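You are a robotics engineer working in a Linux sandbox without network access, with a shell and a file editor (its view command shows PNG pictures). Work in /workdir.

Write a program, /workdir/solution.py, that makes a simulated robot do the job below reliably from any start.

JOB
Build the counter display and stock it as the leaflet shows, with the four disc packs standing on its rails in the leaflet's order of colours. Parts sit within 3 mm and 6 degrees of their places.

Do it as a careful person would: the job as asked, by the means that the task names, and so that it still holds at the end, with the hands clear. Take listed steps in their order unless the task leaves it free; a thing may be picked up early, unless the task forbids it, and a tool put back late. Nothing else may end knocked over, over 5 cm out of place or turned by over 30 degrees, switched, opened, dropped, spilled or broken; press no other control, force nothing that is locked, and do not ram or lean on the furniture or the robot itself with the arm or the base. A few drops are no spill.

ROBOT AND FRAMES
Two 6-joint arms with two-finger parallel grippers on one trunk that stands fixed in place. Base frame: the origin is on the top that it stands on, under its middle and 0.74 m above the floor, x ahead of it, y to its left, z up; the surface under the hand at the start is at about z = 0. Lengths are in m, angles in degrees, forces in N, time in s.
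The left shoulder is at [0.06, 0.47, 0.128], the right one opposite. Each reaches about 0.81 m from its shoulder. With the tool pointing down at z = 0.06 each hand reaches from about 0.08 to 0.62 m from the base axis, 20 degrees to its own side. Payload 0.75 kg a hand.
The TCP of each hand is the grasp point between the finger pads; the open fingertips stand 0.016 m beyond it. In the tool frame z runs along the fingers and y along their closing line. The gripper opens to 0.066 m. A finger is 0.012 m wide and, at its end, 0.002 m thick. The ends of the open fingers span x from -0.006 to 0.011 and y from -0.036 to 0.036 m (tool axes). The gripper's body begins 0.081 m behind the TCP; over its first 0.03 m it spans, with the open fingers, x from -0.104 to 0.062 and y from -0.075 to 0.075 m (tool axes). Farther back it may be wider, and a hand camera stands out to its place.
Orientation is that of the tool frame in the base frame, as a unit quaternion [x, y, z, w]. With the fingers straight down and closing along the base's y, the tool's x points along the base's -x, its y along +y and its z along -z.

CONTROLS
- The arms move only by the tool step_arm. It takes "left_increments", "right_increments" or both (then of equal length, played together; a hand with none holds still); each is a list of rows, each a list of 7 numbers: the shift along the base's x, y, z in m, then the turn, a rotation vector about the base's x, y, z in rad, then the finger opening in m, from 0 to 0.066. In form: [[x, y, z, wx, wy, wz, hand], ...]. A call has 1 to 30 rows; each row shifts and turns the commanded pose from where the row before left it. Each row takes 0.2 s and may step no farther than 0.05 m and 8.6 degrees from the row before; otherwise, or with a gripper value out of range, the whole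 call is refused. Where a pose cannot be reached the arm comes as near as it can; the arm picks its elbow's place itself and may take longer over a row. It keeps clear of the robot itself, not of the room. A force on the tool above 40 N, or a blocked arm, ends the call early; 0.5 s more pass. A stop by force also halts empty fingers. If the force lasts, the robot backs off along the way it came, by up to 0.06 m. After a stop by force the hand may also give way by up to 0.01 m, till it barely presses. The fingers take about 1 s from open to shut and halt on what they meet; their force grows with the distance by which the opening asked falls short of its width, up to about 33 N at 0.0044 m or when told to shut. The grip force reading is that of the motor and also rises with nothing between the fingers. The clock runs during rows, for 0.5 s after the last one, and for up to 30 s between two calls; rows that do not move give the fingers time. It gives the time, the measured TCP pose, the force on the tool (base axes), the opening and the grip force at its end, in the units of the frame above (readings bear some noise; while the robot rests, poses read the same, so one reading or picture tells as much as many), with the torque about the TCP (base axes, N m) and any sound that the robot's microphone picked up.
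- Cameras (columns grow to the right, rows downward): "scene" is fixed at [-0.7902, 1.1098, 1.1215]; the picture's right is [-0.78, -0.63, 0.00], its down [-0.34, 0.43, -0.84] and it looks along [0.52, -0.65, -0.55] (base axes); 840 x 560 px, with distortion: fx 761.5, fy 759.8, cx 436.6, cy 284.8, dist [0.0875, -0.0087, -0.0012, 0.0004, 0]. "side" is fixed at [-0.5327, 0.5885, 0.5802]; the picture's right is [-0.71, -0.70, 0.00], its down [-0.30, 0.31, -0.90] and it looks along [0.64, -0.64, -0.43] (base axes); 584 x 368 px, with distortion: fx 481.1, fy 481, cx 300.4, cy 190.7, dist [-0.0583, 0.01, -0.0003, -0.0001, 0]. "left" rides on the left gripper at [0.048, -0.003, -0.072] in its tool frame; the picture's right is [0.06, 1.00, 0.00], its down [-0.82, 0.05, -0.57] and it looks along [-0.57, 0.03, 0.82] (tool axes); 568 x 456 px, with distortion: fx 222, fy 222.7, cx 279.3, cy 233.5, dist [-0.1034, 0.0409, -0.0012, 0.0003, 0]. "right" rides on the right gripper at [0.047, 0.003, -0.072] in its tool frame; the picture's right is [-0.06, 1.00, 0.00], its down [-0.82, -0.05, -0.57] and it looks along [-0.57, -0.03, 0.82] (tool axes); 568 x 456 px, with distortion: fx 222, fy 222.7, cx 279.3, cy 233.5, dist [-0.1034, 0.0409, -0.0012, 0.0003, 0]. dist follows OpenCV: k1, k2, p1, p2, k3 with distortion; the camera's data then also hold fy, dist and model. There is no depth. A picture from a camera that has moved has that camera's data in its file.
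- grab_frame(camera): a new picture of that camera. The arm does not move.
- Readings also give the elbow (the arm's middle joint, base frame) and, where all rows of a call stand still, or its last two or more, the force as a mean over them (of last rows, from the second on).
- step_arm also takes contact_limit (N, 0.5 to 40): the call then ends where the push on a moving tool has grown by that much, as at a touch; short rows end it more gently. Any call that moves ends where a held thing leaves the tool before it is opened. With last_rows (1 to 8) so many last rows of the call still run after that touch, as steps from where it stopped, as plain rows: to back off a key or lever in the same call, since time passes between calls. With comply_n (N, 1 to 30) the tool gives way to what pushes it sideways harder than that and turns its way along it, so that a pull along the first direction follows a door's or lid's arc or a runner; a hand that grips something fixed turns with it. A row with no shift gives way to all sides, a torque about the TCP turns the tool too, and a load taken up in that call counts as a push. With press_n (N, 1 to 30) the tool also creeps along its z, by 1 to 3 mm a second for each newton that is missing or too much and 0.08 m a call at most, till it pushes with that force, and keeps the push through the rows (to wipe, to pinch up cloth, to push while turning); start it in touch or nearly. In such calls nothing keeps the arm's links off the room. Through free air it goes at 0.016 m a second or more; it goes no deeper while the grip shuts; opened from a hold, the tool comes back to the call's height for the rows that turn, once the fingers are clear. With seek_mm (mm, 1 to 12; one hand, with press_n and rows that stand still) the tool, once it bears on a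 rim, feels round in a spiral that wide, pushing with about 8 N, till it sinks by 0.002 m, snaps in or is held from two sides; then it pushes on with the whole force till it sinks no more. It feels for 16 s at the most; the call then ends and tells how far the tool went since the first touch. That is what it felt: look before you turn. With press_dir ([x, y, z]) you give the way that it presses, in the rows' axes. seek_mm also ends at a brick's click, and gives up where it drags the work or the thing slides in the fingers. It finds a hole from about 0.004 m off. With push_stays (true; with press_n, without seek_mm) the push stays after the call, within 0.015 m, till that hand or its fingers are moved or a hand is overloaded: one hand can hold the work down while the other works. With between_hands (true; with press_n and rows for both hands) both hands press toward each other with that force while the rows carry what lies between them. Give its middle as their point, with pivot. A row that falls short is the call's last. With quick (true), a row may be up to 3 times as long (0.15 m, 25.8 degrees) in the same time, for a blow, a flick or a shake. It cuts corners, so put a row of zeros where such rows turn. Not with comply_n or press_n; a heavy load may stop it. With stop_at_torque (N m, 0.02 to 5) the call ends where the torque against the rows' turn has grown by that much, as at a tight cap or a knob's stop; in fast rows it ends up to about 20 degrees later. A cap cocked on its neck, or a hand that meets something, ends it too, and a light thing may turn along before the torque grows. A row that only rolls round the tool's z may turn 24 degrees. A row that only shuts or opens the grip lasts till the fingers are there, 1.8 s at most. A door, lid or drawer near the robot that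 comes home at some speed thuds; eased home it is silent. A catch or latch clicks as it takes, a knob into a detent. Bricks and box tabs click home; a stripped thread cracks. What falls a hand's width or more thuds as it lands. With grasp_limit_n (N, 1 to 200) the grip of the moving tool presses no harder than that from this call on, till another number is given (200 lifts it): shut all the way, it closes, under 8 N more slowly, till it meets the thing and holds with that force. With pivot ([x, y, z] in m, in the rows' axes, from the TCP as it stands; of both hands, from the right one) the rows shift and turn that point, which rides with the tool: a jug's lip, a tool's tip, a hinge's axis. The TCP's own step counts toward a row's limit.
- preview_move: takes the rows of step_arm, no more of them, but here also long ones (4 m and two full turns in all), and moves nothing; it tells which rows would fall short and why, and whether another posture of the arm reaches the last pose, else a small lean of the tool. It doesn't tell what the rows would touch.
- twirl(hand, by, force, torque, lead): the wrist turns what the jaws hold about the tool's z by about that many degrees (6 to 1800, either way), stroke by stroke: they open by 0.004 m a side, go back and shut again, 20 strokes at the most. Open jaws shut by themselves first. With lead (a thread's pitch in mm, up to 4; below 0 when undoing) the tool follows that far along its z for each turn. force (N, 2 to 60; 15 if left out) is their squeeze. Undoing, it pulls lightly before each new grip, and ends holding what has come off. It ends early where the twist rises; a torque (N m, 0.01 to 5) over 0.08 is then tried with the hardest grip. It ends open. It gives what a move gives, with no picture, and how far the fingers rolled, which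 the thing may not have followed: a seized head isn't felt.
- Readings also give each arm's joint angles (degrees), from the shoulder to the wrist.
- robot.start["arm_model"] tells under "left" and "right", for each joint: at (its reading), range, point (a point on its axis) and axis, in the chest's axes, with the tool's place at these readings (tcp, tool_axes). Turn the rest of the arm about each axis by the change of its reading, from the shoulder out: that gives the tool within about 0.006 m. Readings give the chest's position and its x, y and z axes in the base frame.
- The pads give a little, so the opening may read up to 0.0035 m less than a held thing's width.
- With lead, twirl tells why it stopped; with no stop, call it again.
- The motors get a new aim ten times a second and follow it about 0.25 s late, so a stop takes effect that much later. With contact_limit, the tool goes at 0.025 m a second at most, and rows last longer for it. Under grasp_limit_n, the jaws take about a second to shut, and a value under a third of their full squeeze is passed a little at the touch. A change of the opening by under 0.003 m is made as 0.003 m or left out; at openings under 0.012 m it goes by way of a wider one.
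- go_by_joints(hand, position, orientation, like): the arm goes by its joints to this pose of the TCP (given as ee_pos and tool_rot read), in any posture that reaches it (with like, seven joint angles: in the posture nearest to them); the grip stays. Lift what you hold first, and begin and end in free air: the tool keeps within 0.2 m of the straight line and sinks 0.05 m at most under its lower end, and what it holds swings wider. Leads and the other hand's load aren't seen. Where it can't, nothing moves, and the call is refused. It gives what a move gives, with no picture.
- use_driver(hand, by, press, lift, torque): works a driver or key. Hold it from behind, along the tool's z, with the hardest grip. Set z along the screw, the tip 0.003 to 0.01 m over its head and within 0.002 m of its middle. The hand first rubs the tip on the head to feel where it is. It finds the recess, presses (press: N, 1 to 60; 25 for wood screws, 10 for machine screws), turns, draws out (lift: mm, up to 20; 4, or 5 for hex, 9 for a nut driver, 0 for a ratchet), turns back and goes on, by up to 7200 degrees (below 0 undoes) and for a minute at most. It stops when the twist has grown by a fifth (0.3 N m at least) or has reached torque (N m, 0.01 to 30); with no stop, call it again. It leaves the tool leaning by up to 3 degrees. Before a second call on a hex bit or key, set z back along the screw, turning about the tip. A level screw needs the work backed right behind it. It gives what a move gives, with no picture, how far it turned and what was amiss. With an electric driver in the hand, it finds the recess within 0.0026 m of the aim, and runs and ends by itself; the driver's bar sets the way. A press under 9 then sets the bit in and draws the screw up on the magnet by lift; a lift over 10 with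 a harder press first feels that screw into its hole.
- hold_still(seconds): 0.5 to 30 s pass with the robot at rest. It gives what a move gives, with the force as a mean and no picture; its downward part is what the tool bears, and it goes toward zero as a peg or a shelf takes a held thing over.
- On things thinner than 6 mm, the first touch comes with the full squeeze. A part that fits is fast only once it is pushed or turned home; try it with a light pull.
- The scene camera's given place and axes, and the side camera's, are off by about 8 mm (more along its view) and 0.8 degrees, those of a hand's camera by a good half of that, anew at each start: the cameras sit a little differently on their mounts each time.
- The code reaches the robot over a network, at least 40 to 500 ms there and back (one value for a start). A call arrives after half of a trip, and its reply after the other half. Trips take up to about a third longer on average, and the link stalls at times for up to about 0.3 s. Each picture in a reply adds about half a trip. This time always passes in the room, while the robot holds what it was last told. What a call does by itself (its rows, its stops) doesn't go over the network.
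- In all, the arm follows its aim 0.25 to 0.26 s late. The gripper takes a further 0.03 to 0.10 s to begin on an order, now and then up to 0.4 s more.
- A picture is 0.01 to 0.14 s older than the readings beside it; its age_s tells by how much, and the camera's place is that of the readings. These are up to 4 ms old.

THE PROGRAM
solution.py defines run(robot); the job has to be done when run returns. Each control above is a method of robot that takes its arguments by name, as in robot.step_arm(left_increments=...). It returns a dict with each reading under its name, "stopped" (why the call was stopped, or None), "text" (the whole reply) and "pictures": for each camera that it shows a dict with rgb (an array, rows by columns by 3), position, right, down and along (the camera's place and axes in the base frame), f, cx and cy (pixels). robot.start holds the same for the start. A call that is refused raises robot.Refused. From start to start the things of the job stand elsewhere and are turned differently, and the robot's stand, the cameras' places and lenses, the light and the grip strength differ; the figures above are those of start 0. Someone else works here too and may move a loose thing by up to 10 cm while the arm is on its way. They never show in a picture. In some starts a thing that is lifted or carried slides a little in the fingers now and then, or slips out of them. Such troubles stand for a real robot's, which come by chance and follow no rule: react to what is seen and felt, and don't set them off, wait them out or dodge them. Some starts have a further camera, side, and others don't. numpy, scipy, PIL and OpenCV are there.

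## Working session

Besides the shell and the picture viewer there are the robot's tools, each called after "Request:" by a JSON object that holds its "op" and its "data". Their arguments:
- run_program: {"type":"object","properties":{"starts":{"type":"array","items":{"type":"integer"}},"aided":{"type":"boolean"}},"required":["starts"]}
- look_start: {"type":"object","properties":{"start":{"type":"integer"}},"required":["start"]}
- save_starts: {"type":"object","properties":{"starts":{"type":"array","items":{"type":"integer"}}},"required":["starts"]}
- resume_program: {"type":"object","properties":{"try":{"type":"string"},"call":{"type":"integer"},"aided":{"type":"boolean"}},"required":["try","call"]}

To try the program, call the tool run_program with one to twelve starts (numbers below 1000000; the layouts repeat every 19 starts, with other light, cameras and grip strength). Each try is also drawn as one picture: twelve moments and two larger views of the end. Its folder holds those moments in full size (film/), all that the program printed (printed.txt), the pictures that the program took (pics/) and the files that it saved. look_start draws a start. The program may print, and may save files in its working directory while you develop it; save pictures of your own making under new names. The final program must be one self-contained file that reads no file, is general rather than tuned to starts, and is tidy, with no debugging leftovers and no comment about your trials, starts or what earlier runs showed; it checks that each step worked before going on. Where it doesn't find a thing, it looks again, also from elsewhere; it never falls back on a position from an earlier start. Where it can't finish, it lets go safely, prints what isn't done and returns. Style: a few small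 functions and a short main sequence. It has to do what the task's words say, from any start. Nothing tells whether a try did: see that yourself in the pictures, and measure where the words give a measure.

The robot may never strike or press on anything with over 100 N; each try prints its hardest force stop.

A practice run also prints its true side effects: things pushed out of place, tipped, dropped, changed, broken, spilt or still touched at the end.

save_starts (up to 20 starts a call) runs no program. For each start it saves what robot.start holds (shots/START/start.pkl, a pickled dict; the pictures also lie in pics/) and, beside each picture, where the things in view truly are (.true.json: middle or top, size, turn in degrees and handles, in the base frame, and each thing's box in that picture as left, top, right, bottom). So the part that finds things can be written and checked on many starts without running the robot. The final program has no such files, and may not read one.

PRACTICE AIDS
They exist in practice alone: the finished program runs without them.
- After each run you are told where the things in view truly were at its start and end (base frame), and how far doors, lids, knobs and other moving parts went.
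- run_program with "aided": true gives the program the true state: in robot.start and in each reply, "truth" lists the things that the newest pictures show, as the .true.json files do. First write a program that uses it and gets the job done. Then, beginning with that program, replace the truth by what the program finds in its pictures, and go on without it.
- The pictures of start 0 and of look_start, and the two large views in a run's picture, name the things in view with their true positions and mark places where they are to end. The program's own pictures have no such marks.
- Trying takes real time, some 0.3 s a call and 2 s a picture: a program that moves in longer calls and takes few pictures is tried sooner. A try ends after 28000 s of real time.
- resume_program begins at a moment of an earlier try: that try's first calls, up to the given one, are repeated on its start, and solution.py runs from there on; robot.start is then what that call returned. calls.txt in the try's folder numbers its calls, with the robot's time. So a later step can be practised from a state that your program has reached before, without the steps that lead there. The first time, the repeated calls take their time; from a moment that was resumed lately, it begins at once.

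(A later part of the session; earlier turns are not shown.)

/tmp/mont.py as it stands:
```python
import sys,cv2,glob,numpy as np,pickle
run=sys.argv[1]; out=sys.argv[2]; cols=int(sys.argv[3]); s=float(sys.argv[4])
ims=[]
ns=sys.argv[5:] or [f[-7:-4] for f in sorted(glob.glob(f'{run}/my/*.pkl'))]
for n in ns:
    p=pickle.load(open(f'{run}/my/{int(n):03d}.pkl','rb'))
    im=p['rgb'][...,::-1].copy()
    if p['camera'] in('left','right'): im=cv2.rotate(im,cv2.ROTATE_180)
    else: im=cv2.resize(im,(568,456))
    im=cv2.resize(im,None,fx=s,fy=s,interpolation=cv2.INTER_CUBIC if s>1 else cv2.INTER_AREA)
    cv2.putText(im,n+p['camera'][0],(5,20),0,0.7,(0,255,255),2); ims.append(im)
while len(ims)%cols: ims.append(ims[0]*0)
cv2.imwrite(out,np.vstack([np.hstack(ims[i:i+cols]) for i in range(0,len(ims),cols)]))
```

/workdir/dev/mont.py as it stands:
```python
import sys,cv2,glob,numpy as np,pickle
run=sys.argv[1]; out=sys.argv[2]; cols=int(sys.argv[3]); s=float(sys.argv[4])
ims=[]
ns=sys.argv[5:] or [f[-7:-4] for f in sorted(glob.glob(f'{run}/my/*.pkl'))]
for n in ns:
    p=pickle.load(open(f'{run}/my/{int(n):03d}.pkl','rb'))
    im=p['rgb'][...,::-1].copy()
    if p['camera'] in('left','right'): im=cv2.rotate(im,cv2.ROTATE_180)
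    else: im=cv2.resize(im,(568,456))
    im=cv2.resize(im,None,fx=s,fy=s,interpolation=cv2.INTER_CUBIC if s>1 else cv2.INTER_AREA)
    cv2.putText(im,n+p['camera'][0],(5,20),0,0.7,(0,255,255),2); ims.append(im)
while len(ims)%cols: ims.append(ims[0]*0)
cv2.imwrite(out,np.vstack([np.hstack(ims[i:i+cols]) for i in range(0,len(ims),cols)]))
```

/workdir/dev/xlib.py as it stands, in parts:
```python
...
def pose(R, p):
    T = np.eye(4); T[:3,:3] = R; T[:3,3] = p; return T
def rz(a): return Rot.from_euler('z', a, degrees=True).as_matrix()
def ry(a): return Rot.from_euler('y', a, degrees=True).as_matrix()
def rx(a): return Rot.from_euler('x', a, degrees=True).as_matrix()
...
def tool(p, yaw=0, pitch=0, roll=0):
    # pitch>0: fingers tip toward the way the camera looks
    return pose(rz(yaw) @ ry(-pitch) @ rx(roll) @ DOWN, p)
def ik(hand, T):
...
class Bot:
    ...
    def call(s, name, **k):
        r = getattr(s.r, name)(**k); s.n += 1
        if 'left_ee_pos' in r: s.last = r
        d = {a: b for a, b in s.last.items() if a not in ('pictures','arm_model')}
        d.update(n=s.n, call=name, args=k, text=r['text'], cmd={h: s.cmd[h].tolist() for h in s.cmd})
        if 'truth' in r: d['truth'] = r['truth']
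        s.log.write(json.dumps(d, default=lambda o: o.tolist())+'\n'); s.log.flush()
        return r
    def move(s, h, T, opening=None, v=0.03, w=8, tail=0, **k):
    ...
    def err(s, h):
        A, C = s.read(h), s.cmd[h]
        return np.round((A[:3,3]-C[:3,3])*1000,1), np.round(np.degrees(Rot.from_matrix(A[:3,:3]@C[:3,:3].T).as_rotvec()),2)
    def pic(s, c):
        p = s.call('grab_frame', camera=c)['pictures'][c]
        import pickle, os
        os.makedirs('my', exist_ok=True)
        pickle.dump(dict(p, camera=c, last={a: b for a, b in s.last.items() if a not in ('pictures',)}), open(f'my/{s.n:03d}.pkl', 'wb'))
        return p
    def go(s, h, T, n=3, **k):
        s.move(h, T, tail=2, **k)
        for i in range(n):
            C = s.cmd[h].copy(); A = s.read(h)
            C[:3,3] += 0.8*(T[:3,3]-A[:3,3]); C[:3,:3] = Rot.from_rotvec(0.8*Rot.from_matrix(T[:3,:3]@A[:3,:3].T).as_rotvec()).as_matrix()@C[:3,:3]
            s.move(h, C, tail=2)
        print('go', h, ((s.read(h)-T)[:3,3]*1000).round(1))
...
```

View /workdir/v/a.png

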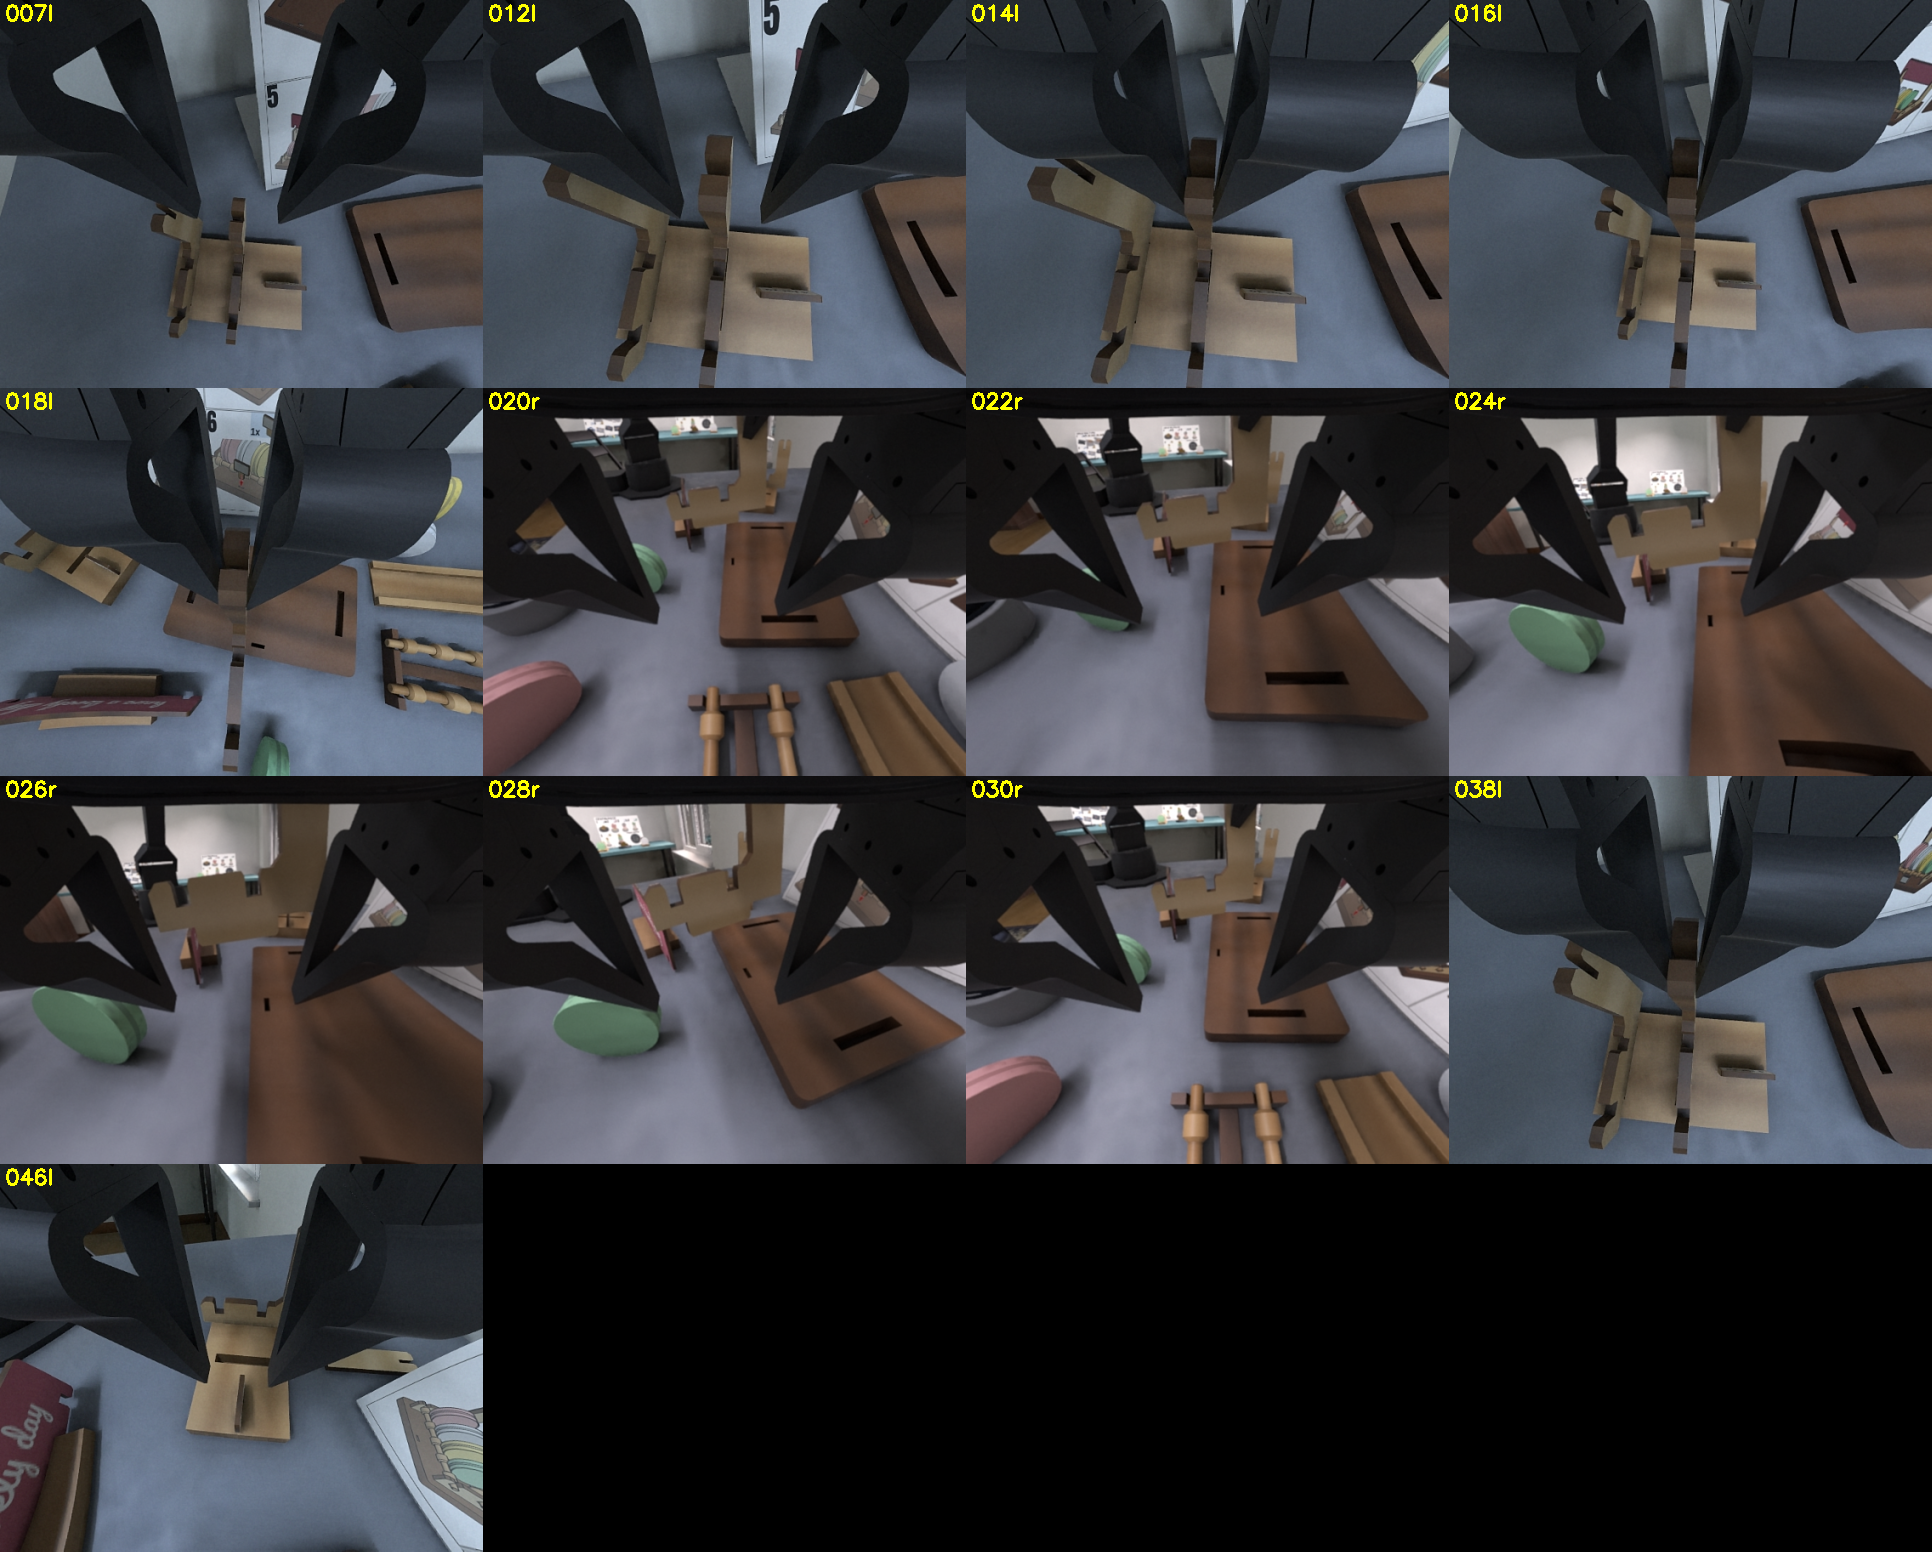

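```bash
cd /workdir; python3 - <<'E'
import cv2,numpy as np
for s in range(38):
  o=[]
  for h in ('left','right'):
    im=cv2.imread(f'shots/{s}/pics/000_{h}.png').astype(np.float32); g=im.mean(2)
    gx=np.hypot(*np.gradient(g)); lap=cv2.Laplacian(g,cv2.CV_32F)
    dark=(cv2.blur(g,(5,5))<45).mean()
    o+=[np.percentile(gx,99.7)/np.percentile(g,95),np.median(abs(lap)),np.percentile(g,95),dark]
  print(s,np.round(o,2).tolist())
E
```

```text
0 [0.37, 3.0, 213.33, 0.25, 0.35, 4.67, 198.67, 0.25]
1 [0.34, 2.0, 152.0, 0.3, 0.47, 4.0, 196.0, 0.27]
2 [0.37, 3.33, 197.0, 0.24, 0.25, 1.67, 195.33, 0.26]
3 [0.39, 2.0, 187.33, 0.27, 0.44, 3.33, 176.33, 0.27]
4 [0.41, 3.0, 165.33, 0.31, 0.31, 3.67, 192.67, 0.29]
5 [0.34, 3.33, 186.0, 0.26, 0.34, 3.67, 233.0, 0.25]
6 [0.28, 2.67, 188.67, 0.25, 0.33, 3.0, 187.67, 0.25]
7 [0.4, 2.0, 181.0, 0.26, 0.27, 2.33, 182.33, 0.26]
8 [0.3, 2.67, 212.33, 0.23, 0.37, 2.67, 183.67, 0.24]
9 [0.32, 2.33, 196.67, 0.25, 0.31, 3.0, 188.33, 0.26]
10 [0.48, 3.67, 175.33, 0.26, 0.32, 2.0, 199.67, 0.3]
11 [0.4, 2.0, 146.0, 0.31, 0.23, 1.67, 187.67, 0.24]
12 [0.38, 1.67, 218.0, 0.27, 0.33, 5.0, 234.67, 0.23]
13 [0.44, 2.0, 189.67, 0.25, 0.27, 2.67, 177.0, 0.27]
14 [0.36, 4.67, 199.67, 0.27, 0.36, 2.0, 211.0, 0.25]
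15 [0.29, 3.0, 203.0, 0.25, 0.39, 2.0, 172.33, 0.26]
16 [0.34, 3.0, 199.0, 0.25, 0.25, 2.0, 187.33, 0.26]
17 [0.3, 1.67, 170.67, 0.25, 0.42, 2.0, 187.33, 0.25]
18 [0.35, 1.67, 187.0, 0.27, 0.39, 2.0, 182.67, 0.29]
19 [0.36, 4.33, 216.33, 0.24, 0.35, 1.67, 190.0, 0.26]
20 [0.45, 4.67, 186.33, 0.26, 0.5, 5.0, 169.67, 0.32]
21 [0.41, 2.0, 170.33, 0.25, 0.3, 3.33, 172.0, 0.25]
22 [0.23, 2.67, 189.33, 0.24, 0.48, 3.67, 201.67, 0.27]
23 [0.39, 4.0, 171.67, 0.33, 0.38, 4.0, 224.67, 0.29]
24 [0.35, 1.67, 208.33, 0.23, 0.27, 2.0, 224.33, 0.23]
25 [0.24, 4.0, 213.33, 0.24, 0.36, 5.33, 208.67, 0.23]
26 [0.4, 5.0, 234.0, 0.24, 0.39, 5.33, 229.0, 0.26]
27 [0.48, 4.0, 177.0, 0.26, 0.29, 4.0, 170.0, 0.28]
28 [0.35, 2.0, 207.0, 0.25, 0.35, 2.33, 179.33, 0.25]
29 [0.41, 2.33, 213.67, 0.23, 0.33, 1.67, 223.33, 0.24]
30 [0.36, 4.0, 175.0, 0.26, 0.3, 3.0, 172.33, 0.28]
31 [0.27, 1.67, 216.33, 0.28, 0.42, 3.0, 182.67, 0.25]
32 [0.23, 5.0, 219.0, 0.22, 0.34, 2.0, 208.67, 0.24]
33 [0.37, 2.67, 229.0, 0.26, 0.35, 1.67, 194.33, 0.26]
34 [0.29, 5.33, 214.33, 0.25, 0.4, 1.67, 184.33, 0.24]
35 [0.34, 3.33, 163.0, 0.28, 0.34, 1.67, 193.67, 0.26]
36 [0.29, 2.33, 199.33, 0.27, 0.31, 4.33, 172.0, 0.28]
37 [0.39, 1.67, 170.67, 0.28, 0.31, 3.67, 159.67, 0.29]
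```

```bash
cd /workdir && cat > solution.py <<'E'
import sys; sys.path.insert(0,'/workdir/dev')
from xlib import *
def run(robot):
    b=Bot(robot)
    def view(h,T,name):
        q=ik(h,T)
        b.move(h,T,tail=2); p=b.pic(h); print(b.n,name,h,None if q is None else q.round(0),*b.err(h)); return p
    def above(p,hgt,yaw,pitch=-15):
        T=tool([0,0,0],yaw,pitch); T[:3,3]=np.array([p[0],p[1],hgt])-T[:3,:3]@np.array([0.048,0,-0.072]); return T
    def where(name,near,h):
        r=b.call('grab_frame',camera=h)
        c=[t for t in r['truth'] if t['name']==name]; print(c)
        return min(c,key=lambda t:np.hypot(t['centre'][0]-near[0],t['centre'][1]-near[1]))['centre'] if c else near
    up=pose(np.eye(3),[0,0,0.07])
    b.move('right',tool([0.25,-0.3,0.25],0))
    view('right',above([0.228,-0.278],0.17,-9),'rails')
    view('right',above([0.205,-0.274],0.14,-9),'rails')
    view('right',above([0.195,-0.34],0.14,-9),'rails')
    view('right',above([0.215,-0.21],0.14,-9),'rails')
    view('right',tool([0.21,-0.42,0.06],81,15),'rails end')
    view('right',tool([0.21,-0.42,0.2],81,15),'rails end')
    view('right',above([0.435,-0.38],0.19,-19),'disc')
    view('right',above([0.435,-0.38],0.19,71),'disc')
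    view('right',tool([0.37,-0.36,0.10],-19,20),'disc')
    view('right',above([0.37,-0.245],0.16,0),'pack rest')
    view('right',tool([0.25,-0.3,0.25],0),'park')
    S=pose(rz(-112),[0.357,0.299,0])
    G=S@tool([0,0.046,0.112],90,-15)
    b.move('left',up@up@G,0.04); b.go('left',up@G); b.pic('left'); b.go('left',G)
    b.move('left',b.cmd['left'],0.0,tail=2)
    b.move('left',up@up@b.cmd['left'],v=0.015)
    H=pose(rz(-90),[0.36,0.47,0.012])@pose(ry(-35),[0,0,0])@tool([0,0.046,0.112],90,-15)
    b.move('left',up@up@H); b.move('left',H); b.move('left',H,0.066,tail=3); b.move('left',up@up@H)
    b.move('left',above([0.36,0.5],0.25,0))
    c=where('display side',[0.36,0.52],'left')
    for hg,yw in ((0.2,0),(0.16,0),(0.16,90),(0.16,-90),(0.13,0),(0.13,-90),(0.13,90)):
        view('left',above(c,hg,yw),'side')
    b.move('left',above(c,0.3,0),0.04)
    P=pose(rz(-112),[0.332,0.252,0])
    G=P@tool([0.0,0,0.048],0,0)
    b.move('left',up@up@G,0.04); b.go('left',up@G); b.pic('left'); b.go('left',G); b.pic('left')
    b.move('left',b.cmd['left'],0.0,tail=2); b.pic('left'); print(b.last['left_opening'])
    b.move('left',up@up@b.cmd['left'],v=0.015); b.pic('left')
    H=pose(rz(-112),[0.27,0.2,0.005])@pose(rx(-30),[0,0,0])@tool([0,0,0.048],0,0)
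    b.move('left',up@up@H); b.move('left',H); b.move('left',H,0.066,tail=3); b.move('left',up@up@H)
    c=where('price tag',[0.29,0.2],'left')
    for hg,yw in ((0.16,0),(0.115,0),(0.115,-90)):
        view('left',above(c,hg,yw),'tag')
    b.move('left',above(c,0.3,-40),0.04)
    P=pose(rz(-79),[0.218,0.317,0])
    G=P@tool([0.0,0,0.06],0,0)
    b.move('left',up@up@G,0.04); b.go('left',up@G); b.pic('left'); b.go('left',G); b.pic('left')
    b.move('left',b.cmd['left'],0.0,tail=2); b.pic('left'); print(b.last['left_opening'])
    b.move('left',up@up@b.cmd['left'],v=0.015); b.pic('left')
    H=pose(rz(-87),[0.26,0.02,0.025])@pose(rx(-30),[0,0,0])@tool([0,0,0.06],0,0)
    b.move('left',up@up@H); b.move('left',H); b.move('left',H,0.066,tail=3); b.move('left',up@up@H)
    c=where('header sign',[0.29,0.02],'left')
    for hg,yw,dy in ((0.2,0,0),(0.15,0,0),(0.14,0,0.08),(0.14,0,-0.05)):
        view('left',above([c[0],c[1]+dy],hg,yw),'sign')
    b.move('left',tool([0.3,0.2,0.25],0))
    b.move('right',tool([0.3,-0.05,0.25],90))
    for yw,dy in ((90,-0.06),(90,0.03),(0,-0.05)):
        view('right',above([c[0],c[1]+dy],0.15,yw),'sign')
E
```

```text
(no output)
```

Request:
{"op": "run_program", "data": {"starts": [3], "aided": true}}

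```text
start 3: the program ran to its end; ended at 168 s after 119 calls; force stops 0; side effects: none; picture: runs/007_start3/film.png
truly, at the start (base frame, m): display base middle [0.279, 0.02, 0.011], turned -87.0 degrees; display side middle [0.377, 0.349, 0.069], turned -112.0 degrees; display side middle [0.357, 0.299, 0.069], turned -112.0 degrees; price tag middle [0.332, 0.252, 0.025], turned -112.0 degrees; header sign middle [0.218, 0.317, 0.035], turned -79.0 degrees; beaded rail middle [0.202, -0.274, 0.019], turned -99.0 degrees; beaded rail middle [0.253, -0.282, 0.019], turned -99.0 degrees; disc pack middle [0.265, -0.454, 0.035], turned 14.0 degrees; disc pack middle [0.419, -0.071, 0.035], turned -156.0 degrees; disc pack middle [0.435, -0.38, 0.035], turned -19.0 degrees; disc pack middle [0.132, -0.017, 0.035], turned -140.0 degrees; pack rest middle [0.37, -0.245, 0.007], turned -90.0 degrees; leaflet middle [0.566, 0.034, 0.133], turned -87.0 degrees; rail rest middle [0.227, -0.278, 0.011], turned -99.0 degrees; parts rack middle [0.352, 0.3, 0.01], turned -112.0 degrees; sign rest middle [0.218, 0.317, 0.008], turned -79.0 degrees
truly, at the end (base frame, m): display base middle [0.279, 0.02, 0.011], turned -87.0 degrees; display side middle [0.367, 0.353, 0.069], turned -112.0 degrees; display side middle [0.383, 0.548, 0.005], turned 171.0 degrees; price tag middle [0.276, 0.199, 0.021], turned -104.0 degrees; header sign middle [0.279, 0.032, 0.024], turned -83.0 degrees; beaded rail middle [0.202, -0.274, 0.019], turned -99.0 degrees; beaded rail middle [0.253, -0.282, 0.019], turned -99.0 degrees; disc pack middle [0.265, -0.454, 0.035], turned 14.0 degrees; disc pack middle [0.419, -0.071, 0.035], turned -156.0 degrees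; disc pack middle [0.435, -0.38, 0.035], turned -19.0 degrees; disc pack middle [0.132, -0.017, 0.035], turned -140.0 degrees; pack rest middle [0.37, -0.245, 0.007], turned -90.0 degrees; rail rest middle [0.227, -0.278, 0.011], turned -99.0 degrees; parts rack middle [0.342, 0.304, 0.01], turned -112.0 degrees; sign rest middle [0.211, 0.316, 0.008], turned -75.0 degrees; leaflet middle [0.566, 0.034, 0.133], turned -87.0 degrees
.6] [-1.14  1.24 -6.91]
23 park right [ 42. -20. 106.   0.  94.  42.] [ 1.7 14.8  3.5] [ 0.23  1.49 -5.84]
go left [ 0.1  0.6 -1.8]
go left [-0.3  1.7 -2.5]
[{'name': 'display side', 'centre': [0.377, 0.349, 0.069], 'size': [0.009, 0.12, 0.127], 'yaw': -112.0, 'tilt': 0, 'foot_top_z': [0.005, 0.132]}, {'name': 'display side', 'centre': [0.383, 0.548, 0.005], 'size': [0.009, 0.12, 0.127], 'yaw': 171.0, 'tilt': 90, 'foot_top_z': [0.0, 0.009]}]
43 side left [-11.  13.  96.  -3.  86. -10.] [-5.1 -1.5  0.5] [-1.01  0.51  0.25]
45 side left [-11.  16. 100.  -3.  79. -10.] [-1.5 -0.7  4.8] [-1.02 -0.3   0.13]
47 side left [-26.   7. 112.  15.  68.  58.] [-1.4 -1.1 -2. ] [-0.03  0.68 -0.42]
49 side left [  0.   1. 120. -17.  60. -81.] [-3.3  1.8 -0.4] [-0.7   1.97  1.16]
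51 side left [-11.  18. 102.  -3.  74. -10.] [-6.3 -2.   0.8] [-1.    0.51 -0.56]
53 side left [  0.   5. 123. -19.  54. -79.] [-2.2  1.8 -0.5] [-0.7   1.99  1.  ]
55 side left [-26.  10. 114.  15.  63.  56.] [-2.9 -1.  -1.2] [ 0.05  0.4  -0.71]
go left [ 0.6 -0.2 -2.1]
go left [-1.2  0.1 -2.1]
0.0035
[{'name': 'price tag', 'centre': [0.276, 0.199, 0.021], 'size': [0.044, 0.004, 0.041], 'yaw': -104.0, 'tilt': 0, 'foot_top_z': [0.0, 0.041]}]
78 tag left [ 43.  14. 102.  10.  75.  39.] [-0.6  3.9 -2.4] [0.36 0.51 0.07]
80 tag left [ 43.  18. 105.  11.  68.  37.] [-0.5  3.3  3.5] [-0.51 -0.41  0.53]
82 tag left [ 58.  20. 103.  -8.  70. -28.] [-1.3  3.6 -1.7] [0.37 1.47 0.6 ]
go left [ 0.2 -0.3 -0.1]
go left [-1.   0.6 -0.5]
0.0029
  ! 99 None ['left hand out of reach, approached as far as the arm can: row 11 (row 11: joint 5 at its end (1 is at the shoulder); short by 0.005 m and 0.0 degrees)']
[{'name': 'header sign', 'centre': [0.279, 0.032, 0.024], 'size': [0.23, 0.004, 0.06], 'yaw': -83.0, 'tilt': 90, 'foot_top_z': [0.022, 0.026]}]
105 sign left [56. 38. 56. 12. 95. 56.] [-1.1  9.  -7.3] [ 0.94 -0.07  0.11]
107 sign left [56. 39. 62. 12. 87. 54.] [-0.8  8.3  0.8] [ 0.32 -0.52  0.65]
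109 sign left [50. 27. 86. 12. 77. 47.] [-5.7  7.5 -7.2] [1.29 0.29 0.18]
111 sign left [59. 52. 41. 13. 95. 59.] [-3.1 11.3 -4.2] [ 0.92 -0.41 -0.01]
115 sign right [ 67.  49.  44.  -6. 100. -23.] [ 0.5 11.3  0.8] [-1.95  0.3  -6.42]
  ! 116 None ['right hand out of reach, approached as far as the arm can: row 1 (row 1: the arm is stretched; short by 0.022 m and 0.0 degrees)']
117 sign right None [  2.3 -71.6   0.4] [-1.77  0.09 -6.8 ]
119 sign right [57. 42. 57. 12. 89. 55.] [ -1.2 -71.2  -5.8] [-2.13  1.81 -5.62]
```

```bash
cd /workdir; r=$(ls -d runs/*_start3 | tail -1); python3 dev/mont.py $r v/a.png 7 0.5; cut -c1-250 $r/printed.txt | grep -v '^go' | head -60
```

```text
3 rails right [ 36.  -3. 123.  11.  71.  40.] [-2.5 -0.1 10.8] [ 0.67 -0.99 -0.24]
5 rails right [ 39.  -2. 129.  12.  64.  42.] [-0.7 -1.6 10.7] [ 0.8  -0.88 -0.26]
7 rails right [ 29. -10. 138.  10.  65.  33.] [-1.5  1.5  7.7] [ 0.69 -0.4  -0.47]
9 rails right [ 47.   6. 118.  14.  65.  49.] [-1.8 -4.7  5. ] [ 0.26 -0.5  -0.18]
  ! 10 None ["right hand out of reach, approached as far as the arm can: row 12 (row 12: the arm would meet the robot's body; short by 0.014 m and 6.0 degrees)"]
11 rails end right [ -0. -33. 155.  18.  57. -91.] [ 1.6 14.7  8.8] [-0.58  3.14 -5.18]
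13 rails end right [ -0. -42. 132.  15.  88. -82.] [ 0.3 13.7  4.4] [-0.5   3.98 -5.33]
15 disc right [ 8. 22. 84.  7. 87. 26.] [-3.2 14.9  3.2] [-0.58  1.9  -5.45]
17 disc right [ 22.  18.  91. -11.  82. -46.] [ 0.9 12.  -2.5] [-1.6   1.34 -6.69]
19 disc right [ 28.  -8. 127. -20.  49.  59.] [-0.5 12.   2.4] [ 2.83  0.78 -5.51]
21 pack rest right [30. 23. 89.  8. 82. 28.] [-1.2  9.9  3.6] [-1.14  1.24 -6.91]
23 park right [ 42. -20. 106.   0.  94.  42.] [ 1.7 14.8  3.5] [ 0.23  1.49 -5.84]
[{'name': 'display side', 'centre': [0.377, 0.349, 0.069], 'size': [0.009, 0.12, 0.127], 'yaw': -112.0, 'tilt': 0, 'foot_top_z': [0.005, 0.132]}, {'name': 'display side', 'centre': [0.383, 0.548, 0.005], 'size': [0.009, 0.12, 0.127], 'yaw': 171.0, 't
43 side left [-11.  13.  96.  -3.  86. -10.] [-5.1 -1.5  0.5] [-1.01  0.51  0.25]
45 side left [-11.  16. 100.  -3.  79. -10.] [-1.5 -0.7  4.8] [-1.02 -0.3   0.13]
47 side left [-26.   7. 112.  15.  68.  58.] [-1.4 -1.1 -2. ] [-0.03  0.68 -0.42]
49 side left [  0.   1. 120. -17.  60. -81.] [-3.3  1.8 -0.4] [-0.7   1.97  1.16]
51 side left [-11.  18. 102.  -3.  74. -10.] [-6.3 -2.   0.8] [-1.    0.51 -0.56]
53 side left [  0.   5. 123. -19.  54. -79.] [-2.2  1.8 -0.5] [-0.7   1.99  1.  ]
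55 side left [-26.  10. 114.  15.  63.  56.] [-2.9 -1.  -1.2] [ 0.05  0.4  -0.71]
0.0035
[{'name': 'price tag', 'centre': [0.276, 0.199, 0.021], 'size': [0.044, 0.004, 0.041], 'yaw': -104.0, 'tilt': 0, 'foot_top_z': [0.0, 0.041]}]
78 tag left [ 43.  14. 102.  10.  75.  39.] [-0.6  3.9 -2.4] [0.36 0.51 0.07]
80 tag left [ 43.  18. 105.  11.  68.  37.] [-0.5  3.3  3.5] [-0.51 -0.41  0.53]
82 tag left [ 58.  20. 103.  -8.  70. -28.] [-1.3  3.6 -1.7] [0.37 1.47 0.6 ]
0.0029
  ! 99 None ['left hand out of reach, approached as far as the arm can: row 11 (row 11: joint 5 at its end (1 is at the shoulder); short by 0.005 m and 0.0 degrees)']
[{'name': 'header sign', 'centre': [0.279, 0.032, 0.024], 'size': [0.23, 0.004, 0.06], 'yaw': -83.0, 'tilt': 90, 'foot_top_z': [0.022, 0.026]}]
105 sign left [56. 38. 56. 12. 95. 56.] [-1.1  9.  -7.3] [ 0.94 -0.07  0.11]
107 sign left [56. 39. 62. 12. 87. 54.] [-0.8  8.3  0.8] [ 0.32 -0.52  0.65]
109 sign left [50. 27. 86. 12. 77. 47.] [-5.7  7.5 -7.2] [1.29 0.29 0.18]
111 sign left [59. 52. 41. 13. 95. 59.] [-3.1 11.3 -4.2] [ 0.92 -0.41 -0.01]
115 sign right [ 67.  49.  44.  -6. 100. -23.] [ 0.5 11.3  0.8] [-1.95  0.3  -6.42]
  ! 116 None ['right hand out of reach, approached as far as the arm can: row 1 (row 1: the arm is stretched; short by 0.022 m and 0.0 degrees)']
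117 sign right None [  2.3 -71.6   0.4] [-1.77  0.09 -6.8 ]
119 sign right [57. 42. 57. 12. 89. 55.] [ -1.2 -71.2  -5.8] [-2.13  1.81 -5.62]
```

View /workdir/v/a.png

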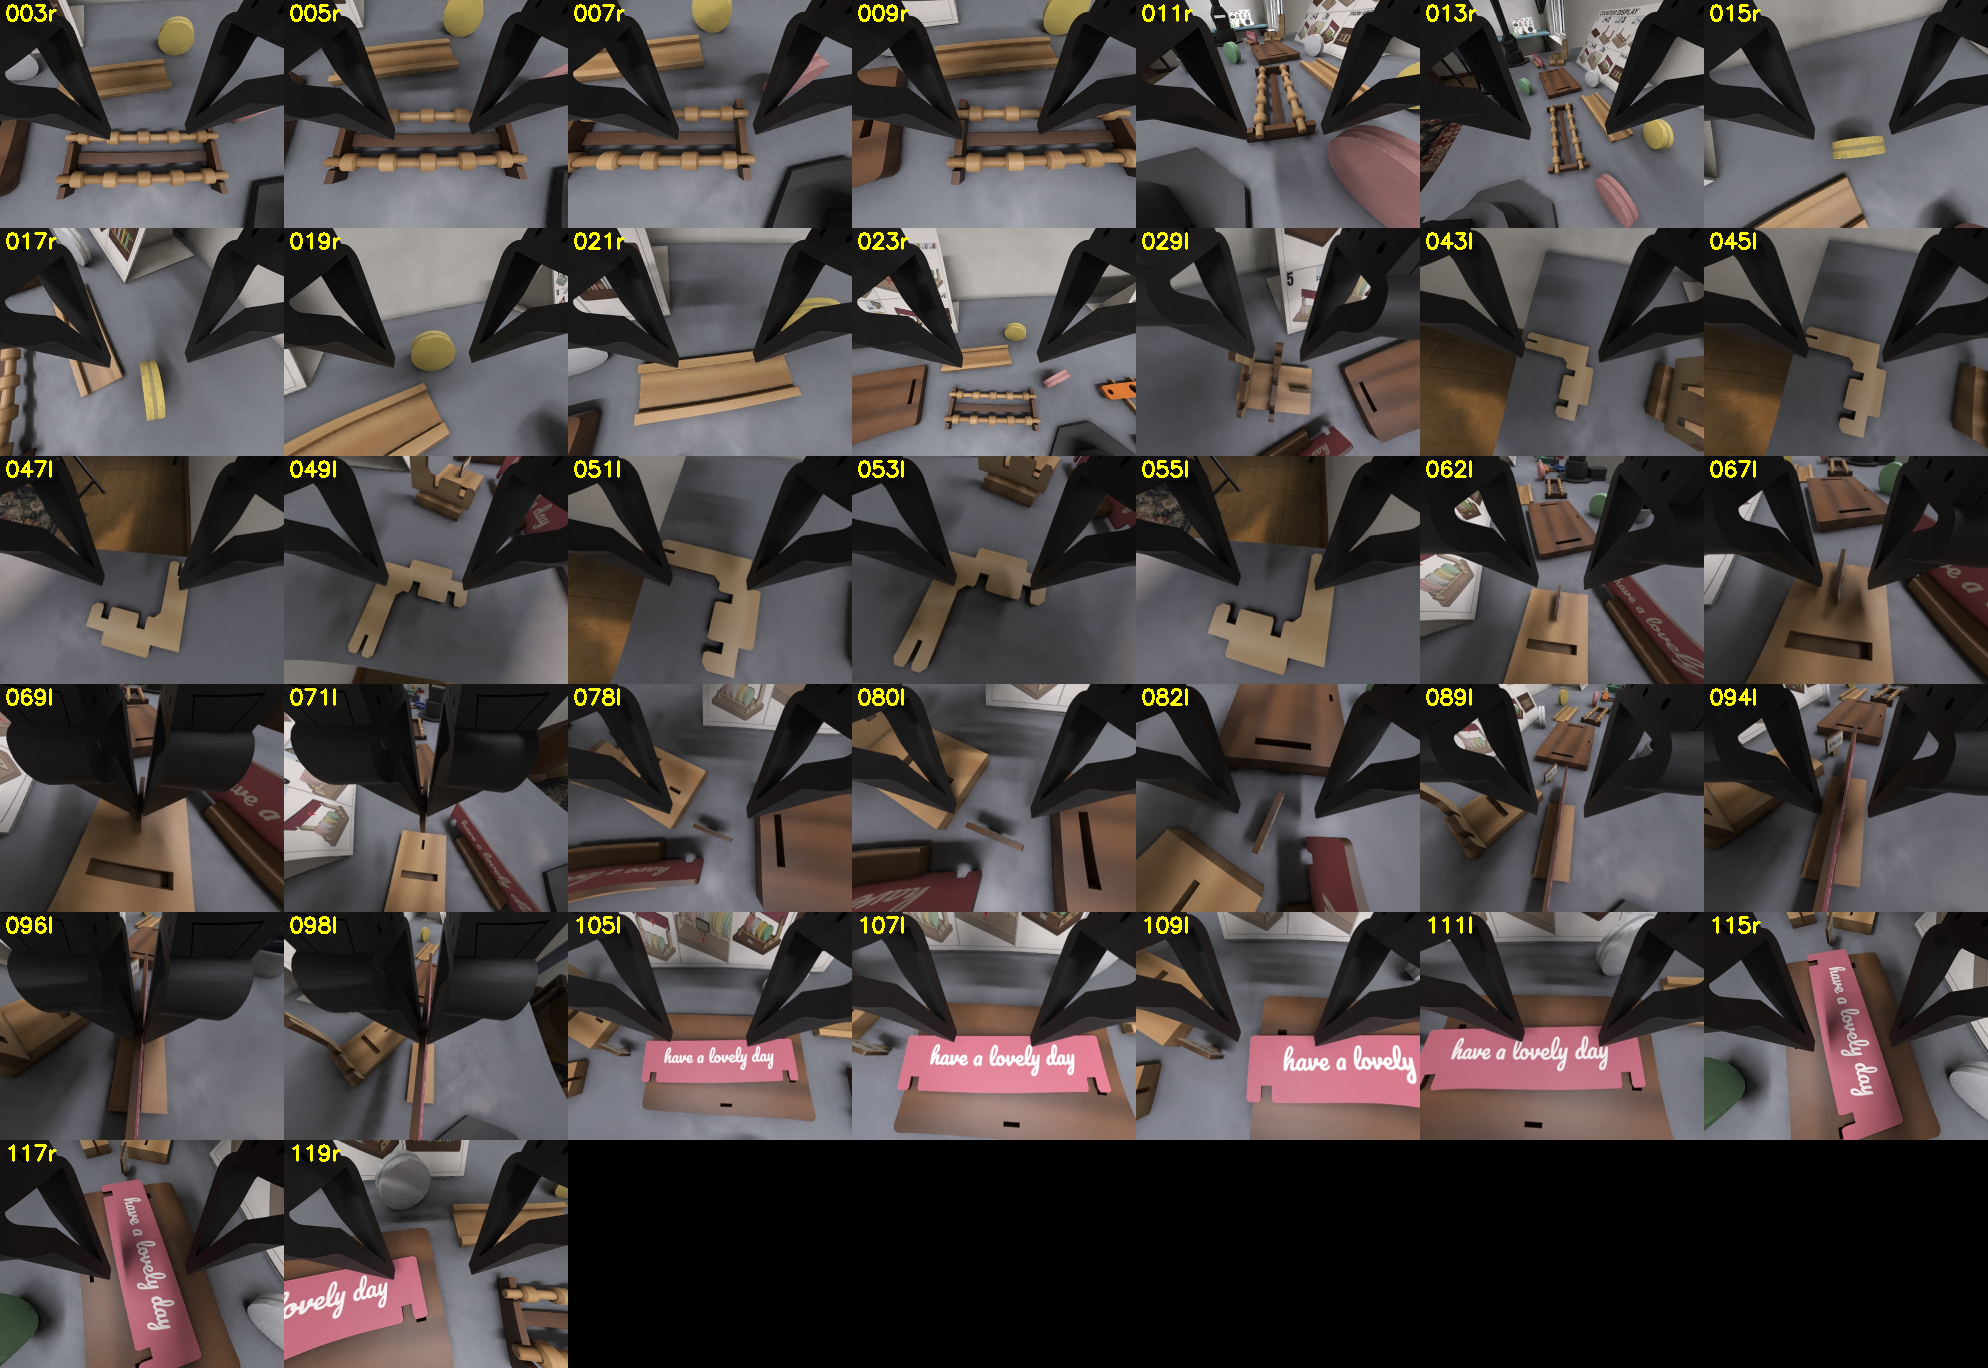

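```bash
cd /workdir && cat > dev/rect.py <<'E'
import sys; sys.path.insert(0,'/workdir/dev')
from xlib import *
import pickle
from scipy.optimize import least_squares
np.set_printoptions(suppress=True,linewidth=200)
def load(run,n): return pickle.load(open(f'/workdir/runs/{run}/my/{n:03d}.pkl','rb'))
def camT(p): return pose(np.c_[p['right'],p['down'],p['along']],p['position'])
def proj(p,Pc):
    x=Pc[...,0]/Pc[...,2]; y=Pc[...,1]/Pc[...,2]; k1,k2,p1,p2,_=p['dist']; r=x*x+y*y; g=1+k1*r+k2*r*r
    return np.stack([p['f']*(x*g+2*p1*x*y+p2*(r+2*x*x))+p['cx'],p['fy']*(y*g+p1*(r+2*y*y)+2*p2*x*y)+p['cy']],-1)
def rectify(p,CP,xr,yr,s=6,grid=10,gain=1.0):
    # CP: plane->camera, mm ranges
    xs=np.arange(xr[0],xr[1],1/s); ys=np.arange(yr[1],yr[0],-1/s)
    X,Y=np.meshgrid(xs,ys); P=np.stack([X,Y,0*X],-1)/1000@CP[:3,:3].T+CP[:3,3]
    uv=proj(p,P).astype(np.float32)
    im=cv2.remap(p['rgb'][...,::-1].copy(),uv[...,0],uv[...,1],cv2.INTER_CUBIC)
    im=np.clip(im*gain,0,255).astype(np.uint8)
    if grid:
        for x in range(int(np.ceil(xr[0]/grid))*grid,int(xr[1]),grid):
            cv2.putText(im,str(x),(int((x-xr[0])*s)-8,10),0,0.35,(0,255,255))
            for y in range(int(np.ceil(yr[0]/grid))*grid,int(yr[1]),grid):
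                cv2.circle(im,(int((x-xr[0])*s),int((yr[1]-y)*s)),1,(0,255,0),-1)
        for y in range(int(np.ceil(yr[0]/grid))*grid,int(yr[1]),grid): cv2.putText(im,str(y),(0,int((yr[1]-y)*s)+3),0,0.35,(0,255,255))
    return im
def pnp(p,P,uv,T0):
    f=lambda v: (proj(p,np.array(P)/1000@(Rot.from_rotvec(v[:3]).as_matrix()@T0[:3,:3]).T+T0[:3,3]+v[3:])-uv).ravel()
    r=least_squares(f,np.zeros(6)); v=r.x; print('pnp',np.abs(r.fun).max().round(2),np.degrees(v[:3]).round(1),(v[3:]*1000).round(1))
    return pose(Rot.from_rotvec(v[:3]).as_matrix()@T0[:3,:3],T0[:3,3]+v[3:])
E
python3 - <<'E'
import sys; sys.path.insert(0,'/workdir/dev')
from rect import *
ims=[]
for n in (49,55):
    p=load('007_start3',n); 
    ims.append(rectify(p,np.linalg.inv(camT(p))@pose(rz(-9),[0.383,0.548,0.009]),(-85,85),(-85,85),5,gain=1.3))
cv2.imwrite('v/a.png',np.hstack(ims))
E
```

```text
(no output)
```

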